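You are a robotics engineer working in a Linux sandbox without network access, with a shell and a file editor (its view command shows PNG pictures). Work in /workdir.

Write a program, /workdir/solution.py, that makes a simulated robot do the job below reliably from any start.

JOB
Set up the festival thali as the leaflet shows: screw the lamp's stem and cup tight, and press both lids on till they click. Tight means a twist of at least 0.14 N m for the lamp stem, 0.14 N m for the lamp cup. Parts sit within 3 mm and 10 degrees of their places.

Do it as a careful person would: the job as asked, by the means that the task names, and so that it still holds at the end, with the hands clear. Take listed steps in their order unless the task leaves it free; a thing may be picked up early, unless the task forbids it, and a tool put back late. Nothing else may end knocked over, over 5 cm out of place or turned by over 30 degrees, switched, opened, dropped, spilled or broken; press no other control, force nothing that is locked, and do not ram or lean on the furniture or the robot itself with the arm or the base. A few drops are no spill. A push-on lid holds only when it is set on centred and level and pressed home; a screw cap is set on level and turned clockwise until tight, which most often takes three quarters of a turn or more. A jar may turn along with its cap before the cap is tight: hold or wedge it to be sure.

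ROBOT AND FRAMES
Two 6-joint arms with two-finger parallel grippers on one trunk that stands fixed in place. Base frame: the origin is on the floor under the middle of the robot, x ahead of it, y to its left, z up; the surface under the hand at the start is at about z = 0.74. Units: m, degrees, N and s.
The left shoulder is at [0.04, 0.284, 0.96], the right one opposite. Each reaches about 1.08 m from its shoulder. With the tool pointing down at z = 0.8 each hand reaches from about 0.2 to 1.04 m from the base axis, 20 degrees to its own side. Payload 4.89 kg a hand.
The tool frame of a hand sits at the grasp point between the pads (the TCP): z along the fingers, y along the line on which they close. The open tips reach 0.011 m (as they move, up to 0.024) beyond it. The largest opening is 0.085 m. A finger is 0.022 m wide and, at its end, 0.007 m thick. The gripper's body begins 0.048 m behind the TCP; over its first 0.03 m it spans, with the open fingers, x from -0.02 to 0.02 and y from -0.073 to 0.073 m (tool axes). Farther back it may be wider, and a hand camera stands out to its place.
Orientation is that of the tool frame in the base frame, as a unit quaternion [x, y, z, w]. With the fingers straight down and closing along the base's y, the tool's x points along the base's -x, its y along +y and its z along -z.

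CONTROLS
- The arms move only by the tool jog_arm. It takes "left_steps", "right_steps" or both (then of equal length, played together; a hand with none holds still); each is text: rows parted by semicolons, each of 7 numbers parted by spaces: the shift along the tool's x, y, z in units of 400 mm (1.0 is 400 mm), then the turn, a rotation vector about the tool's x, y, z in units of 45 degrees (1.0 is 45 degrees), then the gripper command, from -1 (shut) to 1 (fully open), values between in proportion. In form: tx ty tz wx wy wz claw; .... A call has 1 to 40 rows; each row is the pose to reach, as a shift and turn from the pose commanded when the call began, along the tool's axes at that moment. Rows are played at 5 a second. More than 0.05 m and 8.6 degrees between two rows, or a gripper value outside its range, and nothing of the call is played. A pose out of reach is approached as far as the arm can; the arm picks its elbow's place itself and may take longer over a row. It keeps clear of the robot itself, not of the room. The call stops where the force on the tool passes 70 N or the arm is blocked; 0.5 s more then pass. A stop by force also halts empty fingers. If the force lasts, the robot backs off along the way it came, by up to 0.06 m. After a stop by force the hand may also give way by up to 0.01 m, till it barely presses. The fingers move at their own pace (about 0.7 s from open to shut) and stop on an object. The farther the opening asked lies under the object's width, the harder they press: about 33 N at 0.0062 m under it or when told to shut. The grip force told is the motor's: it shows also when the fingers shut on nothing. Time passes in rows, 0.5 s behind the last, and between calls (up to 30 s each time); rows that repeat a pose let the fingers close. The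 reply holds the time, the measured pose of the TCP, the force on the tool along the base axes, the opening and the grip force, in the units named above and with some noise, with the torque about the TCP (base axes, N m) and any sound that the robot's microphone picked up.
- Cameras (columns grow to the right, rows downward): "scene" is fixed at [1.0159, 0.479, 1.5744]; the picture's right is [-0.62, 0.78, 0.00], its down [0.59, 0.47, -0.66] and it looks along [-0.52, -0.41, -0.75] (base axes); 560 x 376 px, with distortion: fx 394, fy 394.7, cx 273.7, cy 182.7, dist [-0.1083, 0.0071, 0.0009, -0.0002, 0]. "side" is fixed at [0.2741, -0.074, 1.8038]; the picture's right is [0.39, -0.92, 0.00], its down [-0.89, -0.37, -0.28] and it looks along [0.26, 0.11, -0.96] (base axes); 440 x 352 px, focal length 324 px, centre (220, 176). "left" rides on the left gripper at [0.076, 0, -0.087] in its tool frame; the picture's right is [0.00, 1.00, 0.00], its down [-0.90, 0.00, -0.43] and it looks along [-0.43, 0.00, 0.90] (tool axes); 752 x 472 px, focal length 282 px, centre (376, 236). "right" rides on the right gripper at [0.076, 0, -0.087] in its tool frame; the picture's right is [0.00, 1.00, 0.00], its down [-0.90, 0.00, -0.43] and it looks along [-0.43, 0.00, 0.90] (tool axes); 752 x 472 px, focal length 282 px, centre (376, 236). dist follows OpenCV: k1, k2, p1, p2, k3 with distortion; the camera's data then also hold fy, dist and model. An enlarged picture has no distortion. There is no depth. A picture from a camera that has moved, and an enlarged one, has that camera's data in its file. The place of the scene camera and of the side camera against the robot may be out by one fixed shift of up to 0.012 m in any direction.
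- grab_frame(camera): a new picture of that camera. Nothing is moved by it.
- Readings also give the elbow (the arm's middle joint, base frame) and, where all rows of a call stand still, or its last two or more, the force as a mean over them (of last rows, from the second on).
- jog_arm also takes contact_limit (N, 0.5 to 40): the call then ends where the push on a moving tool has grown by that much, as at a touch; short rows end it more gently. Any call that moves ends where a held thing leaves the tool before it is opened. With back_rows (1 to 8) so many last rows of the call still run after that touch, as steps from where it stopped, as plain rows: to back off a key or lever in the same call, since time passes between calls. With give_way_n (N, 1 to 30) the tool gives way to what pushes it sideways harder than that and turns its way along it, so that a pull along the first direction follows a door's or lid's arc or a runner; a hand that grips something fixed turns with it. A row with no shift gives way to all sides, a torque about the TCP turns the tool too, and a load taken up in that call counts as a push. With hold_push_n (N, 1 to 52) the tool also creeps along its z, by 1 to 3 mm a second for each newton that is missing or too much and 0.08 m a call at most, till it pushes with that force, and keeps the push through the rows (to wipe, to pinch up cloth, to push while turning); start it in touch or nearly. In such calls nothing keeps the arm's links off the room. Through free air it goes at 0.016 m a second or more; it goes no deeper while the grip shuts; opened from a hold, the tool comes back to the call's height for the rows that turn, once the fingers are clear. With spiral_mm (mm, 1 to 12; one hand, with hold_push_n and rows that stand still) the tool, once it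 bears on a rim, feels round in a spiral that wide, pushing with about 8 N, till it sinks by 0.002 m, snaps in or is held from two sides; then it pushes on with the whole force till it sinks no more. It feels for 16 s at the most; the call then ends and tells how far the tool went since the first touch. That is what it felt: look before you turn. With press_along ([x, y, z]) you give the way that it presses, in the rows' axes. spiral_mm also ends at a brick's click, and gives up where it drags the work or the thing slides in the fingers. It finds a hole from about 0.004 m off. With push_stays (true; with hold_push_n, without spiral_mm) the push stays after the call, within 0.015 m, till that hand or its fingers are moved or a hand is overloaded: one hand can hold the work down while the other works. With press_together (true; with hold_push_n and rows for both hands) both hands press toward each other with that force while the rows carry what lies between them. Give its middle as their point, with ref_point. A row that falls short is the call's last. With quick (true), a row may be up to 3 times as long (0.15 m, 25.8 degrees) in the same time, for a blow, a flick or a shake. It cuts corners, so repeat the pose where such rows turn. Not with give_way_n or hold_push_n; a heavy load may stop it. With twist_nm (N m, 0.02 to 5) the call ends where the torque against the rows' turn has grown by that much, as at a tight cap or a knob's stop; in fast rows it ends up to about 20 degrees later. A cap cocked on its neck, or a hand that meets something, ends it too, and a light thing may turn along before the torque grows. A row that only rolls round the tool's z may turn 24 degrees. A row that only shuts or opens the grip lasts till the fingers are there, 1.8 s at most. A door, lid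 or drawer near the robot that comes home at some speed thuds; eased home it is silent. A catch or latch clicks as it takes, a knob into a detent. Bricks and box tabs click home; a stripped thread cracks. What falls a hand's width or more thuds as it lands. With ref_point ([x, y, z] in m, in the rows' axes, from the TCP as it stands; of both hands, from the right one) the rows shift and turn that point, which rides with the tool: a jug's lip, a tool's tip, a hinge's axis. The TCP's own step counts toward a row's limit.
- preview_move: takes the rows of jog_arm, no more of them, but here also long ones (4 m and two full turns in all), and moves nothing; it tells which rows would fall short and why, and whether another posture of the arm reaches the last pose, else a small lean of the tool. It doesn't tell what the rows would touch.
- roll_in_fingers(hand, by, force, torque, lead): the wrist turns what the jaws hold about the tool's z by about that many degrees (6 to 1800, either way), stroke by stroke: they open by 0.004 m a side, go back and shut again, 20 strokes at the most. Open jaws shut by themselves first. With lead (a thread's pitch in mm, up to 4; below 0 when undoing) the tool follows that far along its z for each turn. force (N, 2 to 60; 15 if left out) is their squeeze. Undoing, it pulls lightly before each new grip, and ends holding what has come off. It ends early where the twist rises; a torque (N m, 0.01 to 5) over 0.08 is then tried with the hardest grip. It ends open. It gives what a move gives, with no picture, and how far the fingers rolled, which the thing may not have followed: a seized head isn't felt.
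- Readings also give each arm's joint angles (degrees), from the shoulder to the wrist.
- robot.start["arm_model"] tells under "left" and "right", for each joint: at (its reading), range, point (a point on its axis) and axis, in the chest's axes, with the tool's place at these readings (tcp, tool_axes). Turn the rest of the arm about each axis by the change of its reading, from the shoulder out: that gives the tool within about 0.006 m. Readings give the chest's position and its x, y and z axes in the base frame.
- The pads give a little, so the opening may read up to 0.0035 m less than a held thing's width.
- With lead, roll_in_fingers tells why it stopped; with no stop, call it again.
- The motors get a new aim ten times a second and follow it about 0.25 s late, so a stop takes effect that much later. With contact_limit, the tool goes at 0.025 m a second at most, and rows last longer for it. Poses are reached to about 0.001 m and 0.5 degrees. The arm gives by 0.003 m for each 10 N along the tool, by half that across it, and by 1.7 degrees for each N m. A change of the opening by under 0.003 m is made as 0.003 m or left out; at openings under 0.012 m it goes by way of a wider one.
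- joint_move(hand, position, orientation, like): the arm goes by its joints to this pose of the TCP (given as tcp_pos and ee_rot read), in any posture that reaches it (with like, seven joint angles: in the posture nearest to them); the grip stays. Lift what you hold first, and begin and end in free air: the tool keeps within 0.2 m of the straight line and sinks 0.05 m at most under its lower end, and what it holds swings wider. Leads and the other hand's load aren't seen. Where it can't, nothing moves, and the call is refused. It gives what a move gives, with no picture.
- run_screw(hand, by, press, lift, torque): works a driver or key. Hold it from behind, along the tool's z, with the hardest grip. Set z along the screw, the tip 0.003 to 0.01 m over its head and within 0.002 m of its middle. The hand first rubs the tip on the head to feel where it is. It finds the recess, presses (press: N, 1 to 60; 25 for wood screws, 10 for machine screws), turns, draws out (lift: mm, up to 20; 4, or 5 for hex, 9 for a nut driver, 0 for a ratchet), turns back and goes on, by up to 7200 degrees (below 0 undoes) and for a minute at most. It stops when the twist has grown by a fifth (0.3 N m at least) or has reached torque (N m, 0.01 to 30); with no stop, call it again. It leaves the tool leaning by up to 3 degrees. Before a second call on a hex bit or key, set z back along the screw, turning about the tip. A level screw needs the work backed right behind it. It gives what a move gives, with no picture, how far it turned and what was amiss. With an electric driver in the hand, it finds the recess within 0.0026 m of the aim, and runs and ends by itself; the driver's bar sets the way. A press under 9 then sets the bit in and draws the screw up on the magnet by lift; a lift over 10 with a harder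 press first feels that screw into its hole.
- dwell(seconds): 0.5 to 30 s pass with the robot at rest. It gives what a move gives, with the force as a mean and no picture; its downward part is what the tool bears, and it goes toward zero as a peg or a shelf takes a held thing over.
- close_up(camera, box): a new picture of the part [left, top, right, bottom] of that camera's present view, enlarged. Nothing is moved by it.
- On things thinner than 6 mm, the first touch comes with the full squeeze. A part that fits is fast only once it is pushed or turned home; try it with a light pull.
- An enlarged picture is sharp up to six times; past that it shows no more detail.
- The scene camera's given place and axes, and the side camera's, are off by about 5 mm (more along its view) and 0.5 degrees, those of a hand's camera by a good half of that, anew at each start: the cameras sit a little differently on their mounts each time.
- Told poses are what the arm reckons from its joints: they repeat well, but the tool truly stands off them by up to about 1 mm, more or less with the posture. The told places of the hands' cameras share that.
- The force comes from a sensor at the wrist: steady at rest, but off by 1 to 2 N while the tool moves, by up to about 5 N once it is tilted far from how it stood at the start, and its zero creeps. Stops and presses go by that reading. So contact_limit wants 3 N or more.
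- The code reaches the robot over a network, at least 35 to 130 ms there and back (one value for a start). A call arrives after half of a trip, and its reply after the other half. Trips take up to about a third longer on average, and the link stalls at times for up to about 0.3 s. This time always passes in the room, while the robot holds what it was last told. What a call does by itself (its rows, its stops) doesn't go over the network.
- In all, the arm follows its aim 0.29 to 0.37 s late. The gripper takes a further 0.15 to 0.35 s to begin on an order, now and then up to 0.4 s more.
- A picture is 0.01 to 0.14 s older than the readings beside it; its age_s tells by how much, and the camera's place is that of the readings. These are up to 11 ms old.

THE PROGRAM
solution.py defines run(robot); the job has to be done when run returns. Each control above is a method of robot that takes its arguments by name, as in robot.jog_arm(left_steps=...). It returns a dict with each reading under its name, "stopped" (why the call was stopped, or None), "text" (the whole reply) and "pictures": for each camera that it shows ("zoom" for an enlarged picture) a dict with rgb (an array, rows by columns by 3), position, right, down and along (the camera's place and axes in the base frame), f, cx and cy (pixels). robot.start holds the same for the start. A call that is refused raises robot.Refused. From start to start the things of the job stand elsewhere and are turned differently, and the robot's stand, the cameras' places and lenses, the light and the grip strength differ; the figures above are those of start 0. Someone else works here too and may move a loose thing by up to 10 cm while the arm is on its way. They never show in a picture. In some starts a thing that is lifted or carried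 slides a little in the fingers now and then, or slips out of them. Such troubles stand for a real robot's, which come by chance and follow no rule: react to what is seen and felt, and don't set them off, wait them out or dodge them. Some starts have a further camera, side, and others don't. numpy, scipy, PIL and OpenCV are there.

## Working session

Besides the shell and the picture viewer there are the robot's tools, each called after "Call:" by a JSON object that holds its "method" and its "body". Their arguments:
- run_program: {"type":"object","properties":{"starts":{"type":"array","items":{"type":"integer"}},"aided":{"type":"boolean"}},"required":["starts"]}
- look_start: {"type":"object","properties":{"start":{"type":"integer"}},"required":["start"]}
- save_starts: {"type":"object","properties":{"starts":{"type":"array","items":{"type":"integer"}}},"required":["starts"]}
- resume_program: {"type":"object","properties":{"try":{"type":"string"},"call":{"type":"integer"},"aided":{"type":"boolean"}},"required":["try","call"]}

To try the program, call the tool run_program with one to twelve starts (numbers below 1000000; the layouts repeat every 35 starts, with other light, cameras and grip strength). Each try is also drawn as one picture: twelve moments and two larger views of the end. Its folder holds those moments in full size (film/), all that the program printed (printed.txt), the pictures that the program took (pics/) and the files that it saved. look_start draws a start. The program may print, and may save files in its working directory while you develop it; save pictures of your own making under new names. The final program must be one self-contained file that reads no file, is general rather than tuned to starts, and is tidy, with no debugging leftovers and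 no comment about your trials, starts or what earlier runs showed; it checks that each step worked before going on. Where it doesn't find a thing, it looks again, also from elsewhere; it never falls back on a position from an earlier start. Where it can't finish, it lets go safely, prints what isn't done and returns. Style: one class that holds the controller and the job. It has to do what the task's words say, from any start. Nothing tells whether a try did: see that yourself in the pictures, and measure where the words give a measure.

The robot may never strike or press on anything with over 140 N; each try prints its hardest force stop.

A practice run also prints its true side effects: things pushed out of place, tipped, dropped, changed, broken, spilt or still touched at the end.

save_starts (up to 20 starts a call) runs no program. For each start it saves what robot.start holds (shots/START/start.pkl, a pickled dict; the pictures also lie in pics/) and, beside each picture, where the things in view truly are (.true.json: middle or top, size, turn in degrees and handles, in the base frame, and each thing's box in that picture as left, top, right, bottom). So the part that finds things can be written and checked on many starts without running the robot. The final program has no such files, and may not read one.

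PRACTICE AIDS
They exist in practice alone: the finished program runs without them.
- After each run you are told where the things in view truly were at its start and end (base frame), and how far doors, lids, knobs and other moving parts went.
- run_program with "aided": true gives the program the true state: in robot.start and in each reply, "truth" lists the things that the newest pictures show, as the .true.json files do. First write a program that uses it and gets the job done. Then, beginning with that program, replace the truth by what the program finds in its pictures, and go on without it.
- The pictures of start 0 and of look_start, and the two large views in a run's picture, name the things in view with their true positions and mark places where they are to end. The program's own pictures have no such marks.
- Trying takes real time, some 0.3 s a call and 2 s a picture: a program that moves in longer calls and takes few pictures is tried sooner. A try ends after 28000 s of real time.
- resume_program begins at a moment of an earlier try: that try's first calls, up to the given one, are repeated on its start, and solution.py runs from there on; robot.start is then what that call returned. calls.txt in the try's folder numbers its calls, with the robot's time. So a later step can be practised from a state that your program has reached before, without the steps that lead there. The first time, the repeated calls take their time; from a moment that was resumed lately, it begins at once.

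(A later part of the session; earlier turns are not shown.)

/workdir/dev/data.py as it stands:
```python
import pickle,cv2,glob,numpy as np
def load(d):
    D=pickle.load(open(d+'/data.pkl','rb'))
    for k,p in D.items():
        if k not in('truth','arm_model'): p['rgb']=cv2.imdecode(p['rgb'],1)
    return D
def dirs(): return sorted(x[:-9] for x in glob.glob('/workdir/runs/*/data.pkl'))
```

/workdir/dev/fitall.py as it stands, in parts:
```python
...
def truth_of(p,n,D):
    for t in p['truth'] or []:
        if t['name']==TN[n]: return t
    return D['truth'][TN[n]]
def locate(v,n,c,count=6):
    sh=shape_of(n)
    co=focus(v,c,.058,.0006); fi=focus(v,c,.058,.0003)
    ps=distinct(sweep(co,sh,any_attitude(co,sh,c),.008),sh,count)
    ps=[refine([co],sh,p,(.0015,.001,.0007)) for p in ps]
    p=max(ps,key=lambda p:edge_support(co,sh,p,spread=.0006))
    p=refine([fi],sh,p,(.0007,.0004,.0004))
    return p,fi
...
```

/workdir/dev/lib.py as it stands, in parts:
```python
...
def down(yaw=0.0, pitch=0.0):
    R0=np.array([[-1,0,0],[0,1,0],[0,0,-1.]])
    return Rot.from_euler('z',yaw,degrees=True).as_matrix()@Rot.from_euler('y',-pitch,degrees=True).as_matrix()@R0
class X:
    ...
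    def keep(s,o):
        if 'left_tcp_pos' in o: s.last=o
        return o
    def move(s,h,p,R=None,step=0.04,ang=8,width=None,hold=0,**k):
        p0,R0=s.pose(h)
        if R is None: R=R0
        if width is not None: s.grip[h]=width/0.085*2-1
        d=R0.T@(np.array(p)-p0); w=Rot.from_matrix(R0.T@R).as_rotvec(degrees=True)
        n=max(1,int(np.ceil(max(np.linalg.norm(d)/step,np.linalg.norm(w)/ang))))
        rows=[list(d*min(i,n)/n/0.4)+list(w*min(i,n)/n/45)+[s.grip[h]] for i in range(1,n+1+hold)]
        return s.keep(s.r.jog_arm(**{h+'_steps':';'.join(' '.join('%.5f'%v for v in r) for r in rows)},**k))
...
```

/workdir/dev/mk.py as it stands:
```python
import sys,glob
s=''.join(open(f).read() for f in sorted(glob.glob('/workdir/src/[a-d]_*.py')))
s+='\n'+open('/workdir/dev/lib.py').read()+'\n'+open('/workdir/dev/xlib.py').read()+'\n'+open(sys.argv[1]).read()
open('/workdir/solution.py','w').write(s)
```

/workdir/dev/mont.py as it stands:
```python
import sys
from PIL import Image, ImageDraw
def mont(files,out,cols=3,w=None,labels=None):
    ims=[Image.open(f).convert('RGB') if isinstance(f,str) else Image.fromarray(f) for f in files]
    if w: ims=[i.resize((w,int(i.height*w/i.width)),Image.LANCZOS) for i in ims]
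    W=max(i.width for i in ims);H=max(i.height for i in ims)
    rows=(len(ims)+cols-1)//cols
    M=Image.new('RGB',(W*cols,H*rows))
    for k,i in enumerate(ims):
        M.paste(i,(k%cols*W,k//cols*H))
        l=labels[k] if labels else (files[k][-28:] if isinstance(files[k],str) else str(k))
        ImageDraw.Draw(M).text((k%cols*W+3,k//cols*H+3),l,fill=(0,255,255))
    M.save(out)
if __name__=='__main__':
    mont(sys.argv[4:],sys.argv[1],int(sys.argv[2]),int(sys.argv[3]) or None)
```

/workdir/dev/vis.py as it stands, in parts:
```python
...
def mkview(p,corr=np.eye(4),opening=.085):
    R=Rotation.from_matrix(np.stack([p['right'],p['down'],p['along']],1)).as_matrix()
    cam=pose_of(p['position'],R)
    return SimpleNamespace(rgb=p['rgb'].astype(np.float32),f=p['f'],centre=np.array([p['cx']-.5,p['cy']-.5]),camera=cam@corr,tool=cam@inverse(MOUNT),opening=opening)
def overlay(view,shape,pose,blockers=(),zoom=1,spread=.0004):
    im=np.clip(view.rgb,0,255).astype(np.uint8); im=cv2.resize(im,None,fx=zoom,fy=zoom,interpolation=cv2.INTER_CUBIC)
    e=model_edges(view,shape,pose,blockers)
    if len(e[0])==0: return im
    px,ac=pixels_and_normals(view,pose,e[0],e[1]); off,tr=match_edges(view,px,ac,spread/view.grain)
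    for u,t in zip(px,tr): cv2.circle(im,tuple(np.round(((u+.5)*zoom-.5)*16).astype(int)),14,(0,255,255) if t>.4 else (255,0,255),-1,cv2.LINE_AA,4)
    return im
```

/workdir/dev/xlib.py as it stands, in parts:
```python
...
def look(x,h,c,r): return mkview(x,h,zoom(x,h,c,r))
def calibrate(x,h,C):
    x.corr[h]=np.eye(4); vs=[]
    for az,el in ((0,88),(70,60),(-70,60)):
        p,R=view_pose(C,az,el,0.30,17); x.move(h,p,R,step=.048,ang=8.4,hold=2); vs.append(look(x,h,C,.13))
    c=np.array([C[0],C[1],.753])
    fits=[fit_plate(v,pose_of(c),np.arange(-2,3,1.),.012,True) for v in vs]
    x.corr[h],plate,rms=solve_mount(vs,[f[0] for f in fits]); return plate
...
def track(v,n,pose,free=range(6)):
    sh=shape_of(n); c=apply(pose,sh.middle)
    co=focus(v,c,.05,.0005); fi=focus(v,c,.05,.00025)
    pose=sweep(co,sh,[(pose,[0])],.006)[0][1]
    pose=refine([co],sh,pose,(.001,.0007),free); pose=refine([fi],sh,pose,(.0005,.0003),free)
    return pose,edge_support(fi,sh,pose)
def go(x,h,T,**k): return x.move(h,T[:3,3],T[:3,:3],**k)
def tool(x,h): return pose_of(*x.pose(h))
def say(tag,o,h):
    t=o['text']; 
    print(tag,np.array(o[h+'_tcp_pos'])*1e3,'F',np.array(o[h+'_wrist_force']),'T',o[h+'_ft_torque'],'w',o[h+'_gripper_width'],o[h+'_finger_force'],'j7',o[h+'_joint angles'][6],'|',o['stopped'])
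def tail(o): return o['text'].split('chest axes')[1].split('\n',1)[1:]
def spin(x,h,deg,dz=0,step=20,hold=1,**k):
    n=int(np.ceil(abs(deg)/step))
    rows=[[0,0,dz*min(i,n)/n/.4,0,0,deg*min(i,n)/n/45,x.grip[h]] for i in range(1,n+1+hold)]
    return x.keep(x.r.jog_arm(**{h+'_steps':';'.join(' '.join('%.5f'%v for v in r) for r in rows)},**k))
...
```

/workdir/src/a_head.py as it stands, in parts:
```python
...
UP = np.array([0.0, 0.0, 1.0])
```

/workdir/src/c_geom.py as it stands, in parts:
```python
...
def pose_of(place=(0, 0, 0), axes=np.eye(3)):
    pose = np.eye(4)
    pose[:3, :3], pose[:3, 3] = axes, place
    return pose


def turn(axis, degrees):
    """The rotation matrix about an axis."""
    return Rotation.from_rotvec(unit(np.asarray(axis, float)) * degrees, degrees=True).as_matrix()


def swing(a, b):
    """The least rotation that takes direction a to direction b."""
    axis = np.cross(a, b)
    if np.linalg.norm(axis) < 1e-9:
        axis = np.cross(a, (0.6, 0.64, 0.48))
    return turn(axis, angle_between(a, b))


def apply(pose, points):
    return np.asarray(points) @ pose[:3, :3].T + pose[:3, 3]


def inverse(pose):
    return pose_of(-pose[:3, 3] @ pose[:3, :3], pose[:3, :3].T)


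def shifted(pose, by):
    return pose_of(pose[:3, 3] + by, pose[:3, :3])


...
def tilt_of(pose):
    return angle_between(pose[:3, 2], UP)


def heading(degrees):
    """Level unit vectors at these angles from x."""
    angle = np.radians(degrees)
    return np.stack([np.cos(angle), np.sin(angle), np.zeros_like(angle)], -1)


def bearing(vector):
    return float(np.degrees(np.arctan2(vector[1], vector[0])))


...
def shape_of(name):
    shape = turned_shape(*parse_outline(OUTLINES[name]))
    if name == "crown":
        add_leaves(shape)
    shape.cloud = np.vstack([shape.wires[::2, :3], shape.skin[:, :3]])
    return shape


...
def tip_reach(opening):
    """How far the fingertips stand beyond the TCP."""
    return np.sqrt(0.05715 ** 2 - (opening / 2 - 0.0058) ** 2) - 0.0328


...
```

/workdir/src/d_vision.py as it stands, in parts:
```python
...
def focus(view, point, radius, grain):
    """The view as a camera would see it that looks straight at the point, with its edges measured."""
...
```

```bash
cd /workdir && cut -c1-150 runs/010_start21/printed.txt
```

```text
a [599.4 121.3 802.2] F [0.5 0.  0.5] T [0.23, 0.01, -0.02] w 0.0281 43.7 j7 -163.8 | None
a [598.2 121.2 801.3] F [-3.4  0.7  0.3] T [-0.05, -0.05, 0.04] w 0.0276 44.1 j7 36.0 | None
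446 29.9 0.03 [-2.6, 0.0, 0.3] [] [('lamp stem', [0.599, 0.121, 0.784], -107.0, 0), ('thali plate', [0.685, 0.121, 0.757], -90.0, 0)]
452 23.8 0.04 [-2.5, -0.2, 0.3] [] 
458 18.1 0.04 [-3.4, 0.3, 0.8] [] 
464 11.8 0.04 [-3.8, 0.1, 0.8] [] 
470 5.7 0.04 [-2.9, -0.2, 0.2] [] 
476 0.0 0.05 [-3.0, -0.5, 0.5] [] 
482 -5.9 0.03 [-3.4, 0.0, 0.7] [] [('lamp stem', [0.599, 0.121, 0.784], -143.0, 0), ('thali plate', [0.685, 0.121, 0.757], -90.0, 0)]
488 -11.9 0.02 [-3.2, -0.3, 0.5] [] 
494 -17.8 0.02 [-4.8, 2.5, 0.6] [] 
500 -24.2 0.04 [-4.3, 3.1, 0.8] [] 
503 -27.0 0.02 [-3.6, 2.2, -0.2] [] 
506 -29.8 0.03 [-4.5, 2.8, 0.5] [] 
509 -32.7 0.04 [-3.0, 2.3, 0.2] [] [('lamp stem', [0.599, 0.121, 0.784], -170.0, 0), ('thali plate', [0.685, 0.121, 0.757], -90.0, 0)]
512 -35.7 -0.01 [0.1, -0.4, -0.1] [] 
515 -38.7 0.08 [-0.1, 0.2, 0.2] [] 
518 -41.7 0.08 [0.2, 0.3, -0.4] [] 
521 -44.6 0.13 [0.1, 0.7, -0.3] [] 
524 -47.5 0.13 [0.3, 0.6, -0.4] [] 
527 -50.5 0.15 [-0.1, 1.8, -0.4] [] [('lamp stem', [0.599, 0.121, 0.785], 173.0, 0), ('thali plate', [0.685, 0.121, 0.757], -90.0, 0)]
530 -53.4 0.17 [-0.2, 1.3, -0.5] [] 
533 -56.3 0.2 [0.2, 1.4, -0.7] [] 
536 -59.4 0.23 [0.1, 1.2, -0.1] [] 
539 -62.4 0.25 [-0.1, 1.4, -0.7] [] 
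542 -65.1 0.31 [-0.7, 1.6, -0.2] [] [('lamp stem', [0.599, 0.121, 0.785], 159.0, 0), ('thali plate', [0.685, 0.121, 0.758], -90.0, 0)]
545 -68.2 0.44 [0.8, 2.1, -0.3] [] [('lamp stem', [0.6, 0.122, 0.785], 159.0, 0), ('thali plate', [0.685, 0.121, 0.758], -91.0, 0)]
548 -71.3 0.41 [0.1, 2.3, -0.4] [] [('lamp stem', [0.6, 0.123, 0.785], 158.0, 0), ('thali plate', [0.685, 0.12, 0.758], -92.0, 0)]
551 -74.4 0.32 [1.3, 1.2, 0.0] [] [('lamp stem', [0.599, 0.123, 0.784], 156.0, 0), ('thali plate', [0.685, 0.118, 0.757], -93.0, 0)]
554 -77.1 0.35 [0.2, 1.4, -0.5] [] [('lamp stem', [0.6, 0.123, 0.785], 153.0, 0), ('thali plate', [0.685, 0.114, 0.757], -96.0, 0)]
557 -80.1 0.33 [1.0, 1.9, -0.4] [] [('lamp stem', [0.6, 0.123, 0.785], 151.0, 0), ('thali plate', [0.685, 0.11, 0.757], -99.0, 0)]
560 -83.1 0.31 [0.5, 1.7, -0.3] [] [('lamp stem', [0.6, 0.122, 0.785], 148.0, 0), ('thali plate', [0.684, 0.105, 0.757], -101.0, 0)]
563 -86.1 0.39 [1.5, 1.5, -0.2] [] [('lamp stem', [0.599, 0.123, 0.785], 145.0, 0), ('thali plate', [0.682, 0.101, 0.757], -104.0, 0)]
566 -89.3 0.32 [0.4, 1.2, -0.2] [] [('lamp stem', [0.6, 0.122, 0.785], 142.0, 0), ('thali plate', [0.682, 0.097, 0.758], -108.0, 0)]
569 -92.3 0.34 [0.5, 1.5, 0.5] [] [('lamp stem', [0.6, 0.123, 0.785], 139.0, 0), ('thali plate', [0.68, 0.093, 0.758], -110.0, 0)]
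572 -95.4 0.35 [0.9, 2.4, 0.0] [] [('lamp stem', [0.6, 0.123, 0.785], 136.0, 0), ('thali plate', [0.679, 0.089, 0.758], -113.0, 0)]
575 -98.5 0.31 [0.6, 1.1, 0.0] [] [('lamp stem', [0.6, 0.122, 0.785], 133.0, 0), ('thali plate', [0.677, 0.085, 0.757], -116.0, 0)]
578 -101.2 0.33 [1.0, 1.3, 0.0] [] [('lamp stem', [0.6, 0.123, 0.785], 131.0, 0), ('thali plate', [0.676, 0.082, 0.757], -119.0, 0)]
581 -104.2 0.38 [1.5, 1.2, -1.0] [] [('lamp stem', [0.6, 0.122, 0.785], 128.0, 0), ('thali plate', [0.673, 0.077, 0.757], -122.0, 0)]
584 -107.2 0.4 [0.5, 1.9, -0.4] [] [('lamp stem', [0.601, 0.123, 0.785], 126.0, 0), ('thali plate', [0.672, 0.075, 0.757], -124.0, 0)]
587 -110.5 0.24 [-1.0, 2.3, -0.3] [] 
590 -113.0 0.36 [1.1, 1.0, -0.5] [] [('lamp stem', [0.601, 0.123, 0.785], 121.0, 0), ('thali plate', [0.668, 0.069, 0.757], -129.0, 0)]
593 -116.1 0.35 [2.0, 0.6, 0.1] [] [('lamp stem', [0.601, 0.123, 0.785], 118.0, 0), ('thali plate', [0.665, 0.066, 0.757], -132.0, 0)]
596 -119.3 0.34 [1.0, 0.8, -0.4] [] [('lamp stem', [0.601, 0.123, 0.785], 115.0, 0), ('thali plate', [0.663, 0.063, 0.757], -134.0, 0)]
599 -122.3 0.33 [0.5, 1.6, -0.3] [] [('lamp stem', [0.601, 0.123, 0.785], 114.0, 0), ('thali plate', [0.661, 0.061, 0.757], -136.0, 0)]
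602 -125.1 0.33 [1.7, 1.2, -0.4] [] [('lamp stem', [0.601, 0.123, 0.785], 113.0, 0), ('thali plate', [0.66, 0.06, 0.758], -137.0, 0)]
605 -128.3 0.25 [0.4, 0.8, -0.1] [] 
```

```bash
cd /workdir
cat > dev/t3.py <<'E'
TN={'stem':'lamp stem','cup':'lamp cup','bowl':'sweet bowl','rice pot':'rice pot','powder pot':'powder pot','laddoo':'laddoo sweet','rice lid':'rice pot lid','powder lid':'powder pot lid','bell':'hand bell','urn':'copper urn','tea light':'tea light','crown':'leaf crown','coconut':'model coconut'}
def run(robot):
    x=X(robot); x.corr={}
    x.grip['left']=0
    x.move('left',tool(x,'left')[:3,3]+[0,0,.15]); x.move('left',[.5,.4,1.05],down(0),width=.085)
    def truth(n=None):
        T={}
        for c in ('scene','left','right'):
            T.update({t['name']:t for t in robot.grab_frame(camera=c)['truth']})
            if n and TN[n] in T: return T[TN[n]]
        return T
    C=np.array([.685,.121,.757]); plate={}
    for h,sg in(('right',-1),('left',1)):
        plate[h]=calibrate(x,h,C); print(plate[h][:3,3]*1e3,bearing(plate[h][:3,0])); x.move(h,[.5,.12+sg*.4,1.05],down(0),step=.048)
    def job(n,seat,z,tipz,w,sq,yaw,lim=4,extra=.003,gyaw=None):
        t=truth(n); c=np.array(t['centre']); h='left' if c[1]>.12 else 'right'; sh=shape_of(n); sg=1 if h=='left' else -1
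        o='right' if h=='left' else 'left'
        if abs(tool(x,o)[1,3]-.12)<.3: x.move(o,[.5,.12-sg*.4,1.05],down(0),step=.048)
        gy=yaw if gyaw is None else gyaw
        x.move(h,[c[0],c[1],.95],down(gy),width=min(.085,w+.016),step=.048); x.move(h,[c[0],c[1],.87],down(gy),hold=2)
        P,s=track(look(x,h,c,.052),n,pose_of([c[0],c[1],t['foot_top_z'][0]],turn(UP,t['yaw'])))
        print('==',n,P[:3,3]*1e3,round(tilt_of(P),1),round(s,2),t['centre'],t['foot_top_z'],t['yaw'],round(bearing(P[:3,0])))
        if n=='crown': gy=(t['yaw']+90+36)%72-36
        P=pose_of([P[0,3],P[1,3],t['foot_top_z'][0]],turn(UP,bearing(P[:3,0])))
        G=pose_of(P[:3,3]+[0,0,tipz+tip_reach(w)],down(gy))
        go(x,h,shifted(G,[0,0,.04]),hold=1); go(x,h,G,hold=2,step=.02); say('shut',go(x,h,tool(x,h),width=max(0,w-sq),hold=6),h)
        held=inverse(tool(x,h))@P
        go(x,h,shifted(G,[0,0,.13]),hold=2)
        v=look(x,h,apply(tool(x,h)@held,sh.middle),.05); Q,s=track(v,n,v.tool@held); held2=inverse(v.tool)@Q
        print('held',held[:3,3]*1e3,held2[:3,3]*1e3,held2[:3,2],round(s,2))
        S=apply(plate[h],.086*heading(seat)+z*UP); R=down(yaw)
        if n=='crown':
            held=held2; R=swing((R@held[:3,:3])[:,2],UP)@R; R=turn(UP,(-90-bearing((R@held[:3,:3])[:,0])+36)%72-36)@R
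        D=pose_of(S-R@held[:3,3],R)
        go(x,h,pose_of([*D[:2,3],max(D[2,3]+.04,G[2,3]+.13)],R),step=.03); go(x,h,shifted(D,[0,0,.018]),hold=2); go(x,h,shifted(D,[0,0,.016]),hold=2)
        o=go(x,h,shifted(D,[0,0,-extra]),step=.001,contact_limit=lim); print('left over',(tool(x,h)[:3,3]-D[:3,3])*1e3,o[h+'_wrist_force'],bool(o['stopped']),tail(o)[0][:60] if tail(o) else '')
        if n=='cup':
            for i in range(2):
                o=x.keep(robot.roll_in_fingers(hand=h,by=1800,force=30,torque=.08,lead=1)); say('roll',o,h); print(tail(o))
                if o['stopped']: break
            go(x,h,tool(x,h),width=.03,hold=5)
            for k in range(15):
                o=spin(x,h,3,hold=3); print(o[h+'_ft_torque'][2],end=' ')
                if o[h+'_ft_torque'][2]>.23: break
        if 'lid' in n:
            for f in (10,20,30,40,50):
                o=spin(x,h,1e-3,hold=9,hold_push_n=f); print(f,(tool(x,h)[:3,3]-D[:3,3])*1e3,o[h+'_wrist_force'],tail(o))
                if 'click' in o['text']: break
        go(x,h,tool(x,h),width=min(.085,w+(.004 if n=='coconut' else .01)),hold=5)
        x.move(h,tool(x,h)[:3,3]+[0,0,.06],step=.02); x.move(h,[*tool(x,h)[:2,3],.97],down(0)); t=truth(n); print('end',t['centre'],t['foot_top_z'],t['tilt'],t['yaw'],'want',S*1e3)
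    job('cup',180,.0522,.009,.0476,.015,0)
    job('bowl',-60,0,.012,.055,.015,30)
    job('rice pot',-120,0,.010,.04,.015,-30)
    job('powder pot',120,0,.010,.04,.015,30)
    job('laddoo',-60,.008,.015,.0355,.0025,30,extra=0)
    job('rice lid',-120,.026,.0145,.0136,.015,-30)
    job('powder lid',120,.026,.0145,.0136,.015,30)
    job('bell',60,0,.052,.015,.015,-30)
    job('urn',0,0,.018,.056,.015,0)
    job('tea light',180,.0653,.0075,.038,.003,0)
    job('crown',0,.049,.015,.052,.004,0)
    job('coconut',0,.063,.023,.0346,.01,0,extra=0)
    for h,sg in(('right',-1),('left',1)): x.move(h,[.5,.12+sg*.4,1.05],down(0),step=.048)
E
python dev/mk.py dev/t3.py
```

```text
(no output)
```

Call:
{"method": "resume_program", "body": {"try": "runs/009_start21", "call": 36, "aided": true}}

```text
start 21: the program ran to its end; ended at 687 s after 245 calls; force stops 0; side effects: none; picture: runs/011_start21/film.png
truly, at the start (base frame, m): tea light middle [0.52, -0.074, 0.757], turned 26.0 degrees; powder pot middle [0.673, -0.23, 0.765], turned -67.0 degrees; rice pot middle [0.793, 0.31, 0.765], turned -45.0 degrees; copper urn middle [0.747, -0.264, 0.778], turned 164.0 degrees; leaf crown middle [0.7, 0.376, 0.771], turned 150.0 degrees; model coconut middle [0.825, -0.134, 0.775], turned -99.0 degrees; hand bell middle [0.748, -0.12, 0.787], turned -133.0 degrees; sweet bowl middle [0.75, 0.492, 0.76], turned 58.0 degrees; laddoo sweet middle [0.584, -0.349, 0.758], turned -6.0 degrees; lamp stem middle [0.586, 0.394, 0.764], turned -113.0 degrees; lamp cup middle [0.718, 0.601, 0.75], turned 68.0 degrees; powder pot lid middle [0.825, 0.469, 0.762], turned -96.0 degrees; rice pot lid middle [0.651, -0.144, 0.762], turned -160.0 degrees;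 thali plate middle [0.685, 0.12, 0.757], turned -90.0 degrees; green project board middle [0.675, 0.12, 0.744], turned -90.0 degrees
truly, at the end (base frame, m): tea light middle [0.599, 0.121, 0.826], turned 26.0 degrees; powder pot middle [0.642, 0.195, 0.77], turned -69.0 degrees; rice pot middle [0.642, 0.047, 0.77], turned -43.0 degrees; copper urn middle [0.771, 0.12, 0.783], turned 168.0 degrees; leaf crown middle [0.77, 0.123, 0.826], turned 127.0 degrees; model coconut middle [0.771, 0.121, 0.841], turned -100.0 degrees; hand bell middle [0.758, -0.125, 0.787], turned -130.0 degrees; sweet bowl middle [0.727, 0.046, 0.765], turned 58.0 degrees; laddoo sweet middle [0.726, 0.045, 0.777], turned -8.0 degrees; lamp stem middle [0.599, 0.121, 0.784], turned 165.0 degrees; lamp cup middle [0.599, 0.121, 0.816], turned 56.0 degrees; powder pot lid middle [0.642, 0.195, 0.793], turned -105.0 degrees; rice pot lid middle [0.642, 0.047, 0.793], turned -160.0 degrees
0.0, -0.4, 1.6] True stopped in row 18 (left hand): the force on the tool changed
10 [ 0.56 -0.03  0.95] [-1.7, 0.0, 9.8] []
20 [ 0.66  0.27 -0.05] [-4.4, 1.1, 20.9] ['heard: snap']
30 [ 0.66 -0.13 -0.95] [-4.4, 1.6, 27.7] []
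40 [ 0.76 -0.13 -1.35] [-7.2, 2.3, 38.6] []
50 [ 0.96 -0.23 -1.45] [-10.6, 3.4, 51.8] []
end [0.642, 0.195, 0.793] [0.78, 0.806] 0 -105.0 want [641.69 195.21 780.15]
== bell [ 748.25 -120.21  748.23] 0.4 0.82 [0.748, -0.12, 0.787] [0.749, 0.825] -133.0 -133
shut [ 748.  -119.8  825.2] F [-0.5  0.1  1.2] T [-0.05, -0.1, 0.02] w 0.0144 44.2 j7 43.2 | None
held [-0.61 -0.34 76.2 ] [-7.04 -4.9  95.08] [ 0.17 -0.07 -0.98] 0.15
left over [-0.46 -0.01 -3.62] [-0.3, -0.4, 1.1] False 
end [0.758, -0.125, 0.787] [0.749, 0.825] 0 -130.0 want [727.21 195.31 753.92]
== urn [ 746.69 -263.8   748.47] 0.2 0.81 [0.747, -0.264, 0.778] [0.749, 0.807] 164.0 166
shut [ 747.  -263.9  787.6] F [-0.1  0.   1.6] T [-0.03, -0.06, 0.0] w 0.0556 44.2 j7 1.9 | None
held [ 0.31  0.02 38.6 ] [-0.02 -0.08 39.87] [ 0. -0. -1.] 0.78
left over [-0.01 -0.11  3.88] [-0.2, 0.1, -0.8] True stopped in row 16 (right hand): the force on the tool change
end [0.771, 0.12, 0.783] [0.754, 0.812] 0 168.0 want [770.2  120.83 753.92]
== tea light [519.75 -73.94 748.87] 0.8 0.94 [0.52, -0.074, 0.757] [0.749, 0.765] 26.0 27
shut [519.2 -74.  779.3] F [-0.4 -0.3  1.6] T [-0.01, -0.09, 0.01] w 0.0376 8.9 j7 23.4 | None
held [-0.55 -0.18 30.3 ] [-1.19 -0.28 31.8 ] [ 0.01 -0.   -1.  ] 0.89
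left over [ 0.05 -0.03 -0.82] [-0.4, 0.0, 1.7] True stopped in row 19 (right hand): the force on the tool change
end [0.599, 0.121, 0.826] [0.818, 0.834] 0 26.0 want [598.2  120.85 819.22]
== crown [702.95 374.05 748.99] 0.3 0.64 [0.701, 0.376, 0.771] [0.749, 0.792] 150.0 150
shut [702.9 374.4 784.7] F [-0.4 -0.9  0.8] T [0.12, -0.08, 0.01] w 0.0524 16.2 j7 16.2 | None
held [-0.09 -0.16 35.7 ] [-0.45  2.59 37.18] [ 0.01 -0.01 -1.  ] 0.61
left over [ 0.64 -0.69 -0.55] [-0.4, 0.1, 1.7] True stopped in row 19 (left hand): the force on the tool changed
end [0.77, 0.122, 0.826] [0.804, 0.847] 0 126.0 want [770.74 120.82 803.15]
== coconut [ 824.74 -133.97  747.94] 0.5 0.9 [0.825, -0.134, 0.775] [0.749, 0.802] -99.0 -98
shut [ 824.2 -133.6  795.3] F [-0.4  0.4  1.2] T [-0.07, -0.06, 0.01] w 0.034 43.5 j7 11.1 | None
held [-0.54 -0.37 46.3 ] [-1.34 -0.52 48.14] [-0. -0. -1.] 0.86
left over [ 0.14  0.1  -0.12] [-0.2, 0.1, 1.1] False 
end [0.771, 0.121, 0.841] [0.815, 0.868] 0 -100.0 want [770.2  120.83 816.92]
```

```bash
cd /workdir && cut -c1-200 runs/011_start21/printed.txt | head -52
```

```text
[684.2  120.84 753.92] -0.00727710665333186
[684.74 120.76 754.15] 0.03859869415370475
== cup [717.92 601.03 740.3 ] 0.5 0.95 [0.718, 0.601, 0.75] [0.74, 0.759] 68.0 70
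shut [718.  601.4 770.4] F [0.5 0.  1. ] T [-0.06, 0.06, 0.01] w 0.0475 43.6 j7 -26.6 | None
held [ 0.14 -0.37 30.4 ] [-0.31 -0.37 32.02] [-0. -0. -1.] 0.89
left over [-0.38  0.13  3.75] [-0.2, -0.4, -3.0] True stopped in row 14 (left hand): the force on the tool changed
roll [598.  120.9 839. ] F [0.1 0.4 0. ] T [-0.06, 0.01, -0.01] w 0.0703 0.1 j7 -153.0 | None
['fingers rolled: 1070.0\nstrokes: 7']
roll [598.4 121.3 839.5] F [-0.2  0.   0.1] T [0.01, -0.04, -0.01] w 0.0703 0.1 j7 20.5 | the twist at the wrist rose to the torque asked for
['fingers rolled: 362.0\nstrokes: 5\nstopped: the twist at the wrist rose to the torque asked for']
0.18 0.21 0.21 0.22 0.26 end [0.598, 0.121, 0.816] [0.806, 0.825] 0 56.0 want [598.74 120.7  806.35]
== bowl [750.07 492.38 748.91] 0.4 0.89 [0.75, 0.492, 0.76] [0.749, 0.772] 58.0 58
shut [750.7 491.8 781.1] F [0.4 0.4 0.8] T [-0.09, 0.01, 0.02] w 0.054 44.4 j7 12.7 | None
held [ 0.19  1.07 32.09] [ 0.12 -0.47 32.61] [ 0.01 -0.   -1.  ] 0.91
left over [0.11 0.42 4.45] [-0.3, 0.2, 0.5] True stopped in row 15 (left hand): the force on the tool changed
end [0.727, 0.046, 0.765] [0.754, 0.777] 0 57.0 want [727.79  46.31 754.15]
== rice pot [792.74 310.11 749.96] 0.5 0.79 [0.793, 0.31, 0.765] [0.749, 0.781] -45.0 -44
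shut [792.9 310.1 782.5] F [0.2 0.4 0.1] T [-0.05, -0.01, 0.01] w 0.0396 44.0 j7 -32.1 | None
held [ 0.09  0.01 33.5 ] [-0.38 -0.35 34.54] [ 0.01 -0.   -1.  ] 0.83
left over [-0.26 -0.2   4.15] [-1.5, -0.3, 0.3] True stopped in row 16 (left hand): the force on the tool changed
end [0.641, 0.046, 0.77] [0.754, 0.786] 0 -43.0 want [641.79  46.25 754.15]
== powder pot [ 672.17 -230.18  748.62] 0.1 0.87 [0.673, -0.23, 0.765] [0.749, 0.781] -67.0 -68
shut [ 673.  -230.3  781.9] F [-0.1 -0.6  3.3] T [0.01, 0.0, 0.01] w 0.0396 43.9 j7 -24.5 | None
held [ 0.62  0.43 32.9 ] [ 0.2  -0.4  34.26] [ 0.01  0.   -1.  ] 0.83
left over [-0.26  0.54  4.18] [-0.6, -0.2, 1.1] True stopped in row 16 (right hand): the force on the tool change
end [0.642, 0.196, 0.77] [0.754, 0.786] 0 -69.0 want [641.21 195.33 753.92]
== laddoo [ 589.52 -345.34  739.82] 21.3 0.95 [0.584, -0.349, 0.758] [0.74, 0.776] -6.0 -8
shut [ 590.1 -345.1  778.5] F [0.1 0.2 1. ] T [-0.04, -0.01, 0.02] w 0.0355 6.3 j7 -36.6 | None
held [ 0.67 -0.07 38.5 ] [ 1.07 -0.73 38.39] [ 0.31  0.02 -0.95] 0.64
left over [-0.43  0.35  0.38] [0.6, 1.2, 1.3] False 
end [0.725, 0.045, 0.777] [0.759, 0.795] 0 -8.0 want [727.19  46.36 761.92]
== rice lid [ 650.64 -143.75  748.64] 0.0 0.88 [0.651, -0.144, 0.762] [0.749, 0.775] -160.0 -160
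shut [ 650.5 -144.2  787.2] F [ 0.5 -0.3  1.5] T [0.03, 0.04, 0.04] w 0.0139 44.0 j7 43.0 | None
held [ 0.14  0.29 38.2 ] [-0.13 -0.16 38.92] [ 0.01  0.   -1.  ] 0.88
left over [0.34 0.05 1.28] [0.1, 0.1, 1.7] True stopped in row 19 (right hand): the force on the tool change
10 [0.84 0.15 0.98] [-2.0, 0.4, 9.6] []
20 [ 0.74  0.35 -0.12] [-5.0, -0.8, 20.0] ['heard: snap']
30 [ 0.64  0.75 -1.12] [-5.2, -1.8, 30.2] []
40 [ 0.74  1.15 -1.22] [-7.3, -3.1, 40.1] []
50 [ 0.94  1.25 -1.62] [-9.8, -5.0, 50.2] []
end [0.642, 0.047, 0.793] [0.78, 0.806] 0 -160.0 want [641.19  46.37 779.92]
== powder lid [825.18 469.23 748.58] 0.1 0.91 [0.825, 0.469, 0.762] [0.749, 0.775] -96.0 -96
shut [825.7 469.3 787.5] F [-0.4  0.2  0.7] T [-0.03, -0.09, 0.02] w 0.0139 43.9 j7 16.5 | None
held [ 0.71  0.26 38.5 ] [ 0.12 -0.36 39.82] [ 0.   -0.01 -1.  ] 0.81
left over [ 0.06 -0.03  1.35] [0.0, -0.4, 1.6] True stopped in row 18 (left hand): the force on the tool changed
10 [ 0.56 -0.03  0.95] [-1.7, 0.0, 9.8] []
20 [ 0.66  0.27 -0.05] [-4.4, 1.1, 20.9] ['heard: snap']
30 [ 0.66 -0.13 -0.95] [-4.4, 1.6, 27.7] []
40 [ 0.76 -0.13 -1.35] [-7.2, 2.3, 38.6] []
50 [ 0.96 -0.23 -1.45] [-10.6, 3.4, 51.8] []
end [0.642, 0.195, 0.793] [0.78, 0.806] 0 -105.0 want [641.69 195.21 780.15]
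== bell [ 748.25 -120.21  748.23] 0.4 0.82 [0.748, -0.12, 0.787] [0.749, 0.825] -133.0 -133
```

View /workdir/runs/011_start21/film.png

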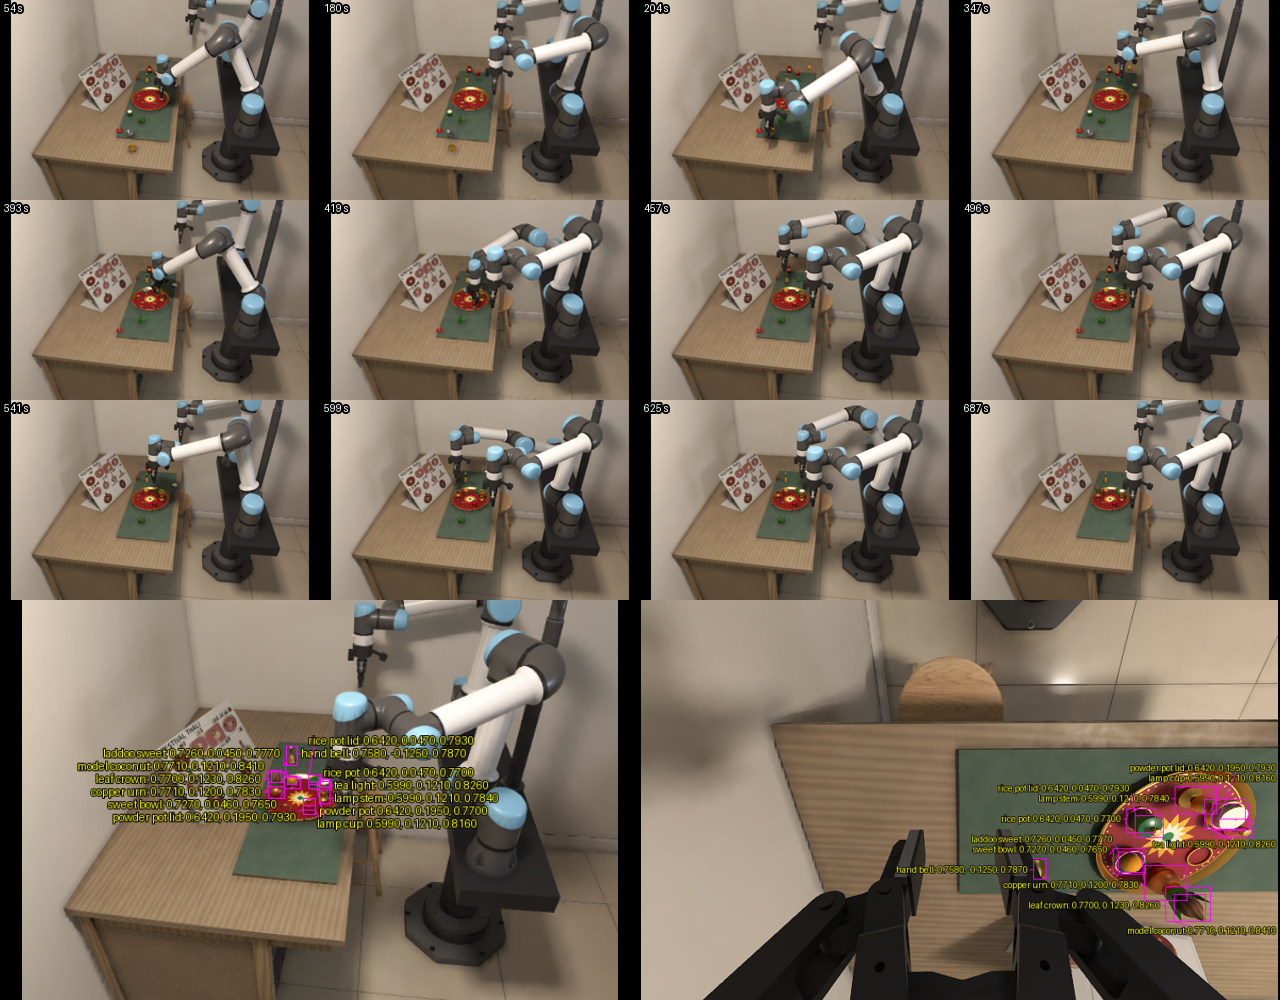

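```bash
cd /workdir && grep -n -i -E "left the|leaves|slip|stop" runs/011_start21/calls.txt | head; sed -n '1,3p;175,200p' runs/011_start21/calls.txt | tr '\n' ';'; ls runs/011_start21/pics/*zoom.png | tr '\n' ' '
```

```text
1 1.6 s jog_arm;2 3.9 s jog_arm;3 3.9 s close_up;175 507.4 s jog_arm;176 510.1 s jog_arm;177 511.9 s jog_arm;178 512.0 s close_up;179 514.9 s jog_arm;180 516.5 s jog_arm;181 517.7 s jog_arm;182 521.9 s jog_arm;183 524.6 s jog_arm;184 527.2 s jog_arm;185 529.8 s jog_arm;186 532.5 s jog_arm;187 535.1 s jog_arm;188 538.2 s jog_arm;189 539.4 s jog_arm;190 540.9 s jog_arm;191 540.9 s grab_frame;192 541.0 s grab_frame;193 543.2 s jog_arm;194 546.1 s jog_arm;195 548.5 s jog_arm;196 548.6 s close_up;197 549.7 s jog_arm;198 551.1 s jog_arm;199 553.8 s jog_arm;200 555.1 s jog_arm;runs/011_start21/pics/054_zoom.png runs/011_start21/pics/056_zoom.png runs/011_start21/pics/058_zoom.png runs/011_start21/pics/062_zoom.png runs/011_start21/pics/064_zoom.png runs/011_start21/pics/067_zoom.png runs/011_start21/pics/072_zoom.png runs/011_start21/pics/078_zoom.png runs/011_start21/pics/100_zoom.png runs/011_start21/pics/105_zoom.png runs/011_start21/pics/118_zoom.png runs/011_start21/pics/123_zoom.png runs/011_start21/pics/137_zoom.png runs/011_start21/pics/142_zoom.png runs/011_start21/pics/155_zoom.png runs/011_start21/pics/160_zoom.png runs/011_start21/pics/173_zoom.png runs/011_start21/pics/178_zoom.png runs/011_start21/pics/197_zoom.png runs/011_start21/pics/202_zoom.png runs/011_start21/pics/221_zoom.png runs/011_start21/pics/226_zoom.png runs/011_start21/pics/239_zoom.png runs/011_start21/pics/244_zoom.png runs/011_start21/pics/256_zoom.png runs/011_start21/pics/261_zoom.png runs/011_start21/pics/274_zoom.png runs/011_start21/pics/279_zoom.png runs/011_start21/pics/292_zoom.png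 runs/011_start21/pics/297_zoom.png 
```

```bash
cd /workdir && sed -n '200,215p' runs/011_start21/calls.txt | tr '\n' ';'; python dev/mont.py /tmp/m.png 3 500 runs/011_start21/pics/{221,226,160,279,297,078}_zoom.png
```

```text
200 555.1 s jog_arm;201 555.1 s close_up;202 558.1 s jog_arm;203 559.8 s jog_arm;204 561.0 s jog_arm;205 565.6 s jog_arm;206 568.1 s jog_arm;207 569.7 s jog_arm;208 570.7 s jog_arm;209 570.8 s grab_frame;210 570.8 s grab_frame;211 574.5 s jog_arm;212 576.8 s jog_arm;213 576.8 s close_up;214 578.1 s jog_arm;215 579.7 s jog_arm;
```

View /tmp/m.png

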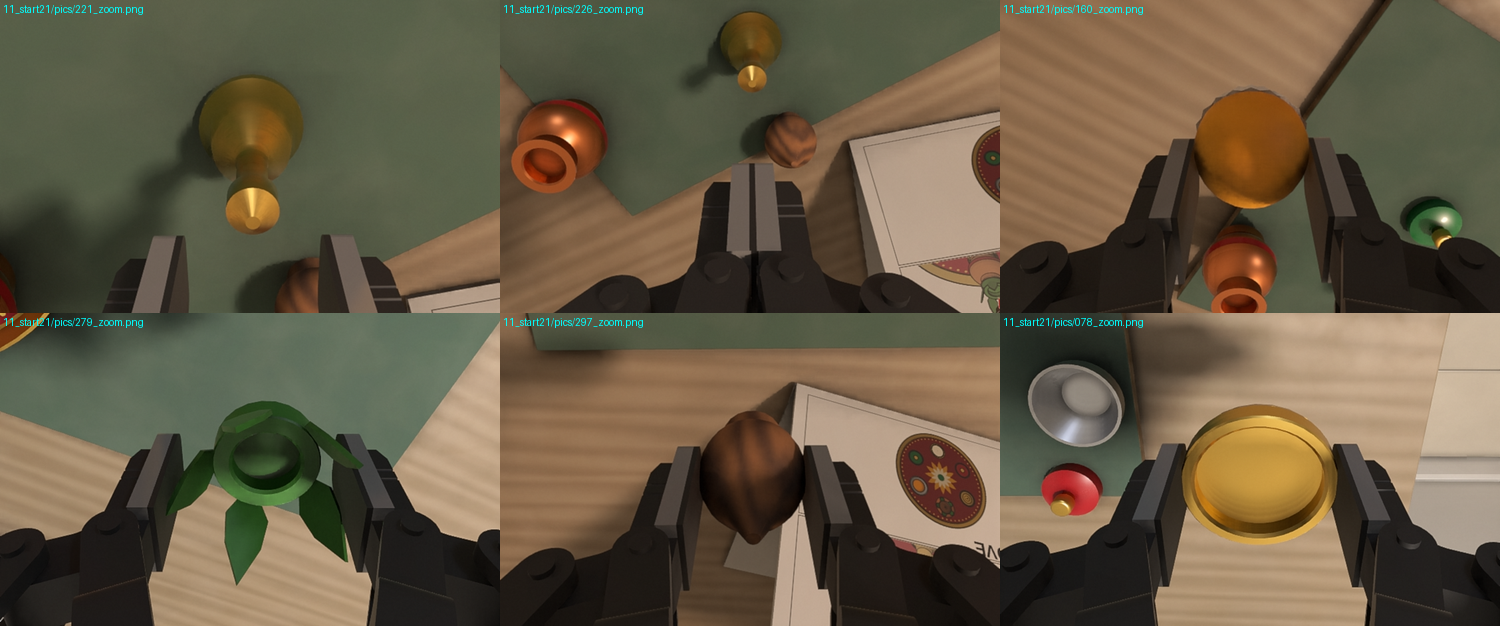

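```bash
cd /workdir
cat > dev/leaf.py <<'E'
from vis import *
import vis
C=pickle.load(open('/workdir/dev/corr.pkl','rb'))
from fitall import truth_of,locate
from scipy.optimize import minimize
V=[]
for d in dirs():
    D=load(d)
    for k in('near_','far_'):
        p=D.get(k+'leaf crown'); t=truth_of(p,'crown',D); c=np.array(t['centre']); v=mkview(p,C[d,p['hand']])
        pose,fi=locate(v,'crown',c); V.append((focus(v,c,.04,.00015),pose,t['tilt']))
pickle.dump([(v,p) for v,p,t in V],open('/tmp/crown.pkl','wb'))
mont([overlay(v,shape_of('crown'),p) for v,p,t in V[:6]],'/tmp/m.png',3,500)
E
cd dev && python leaf.py
```

```text
(no output)
```

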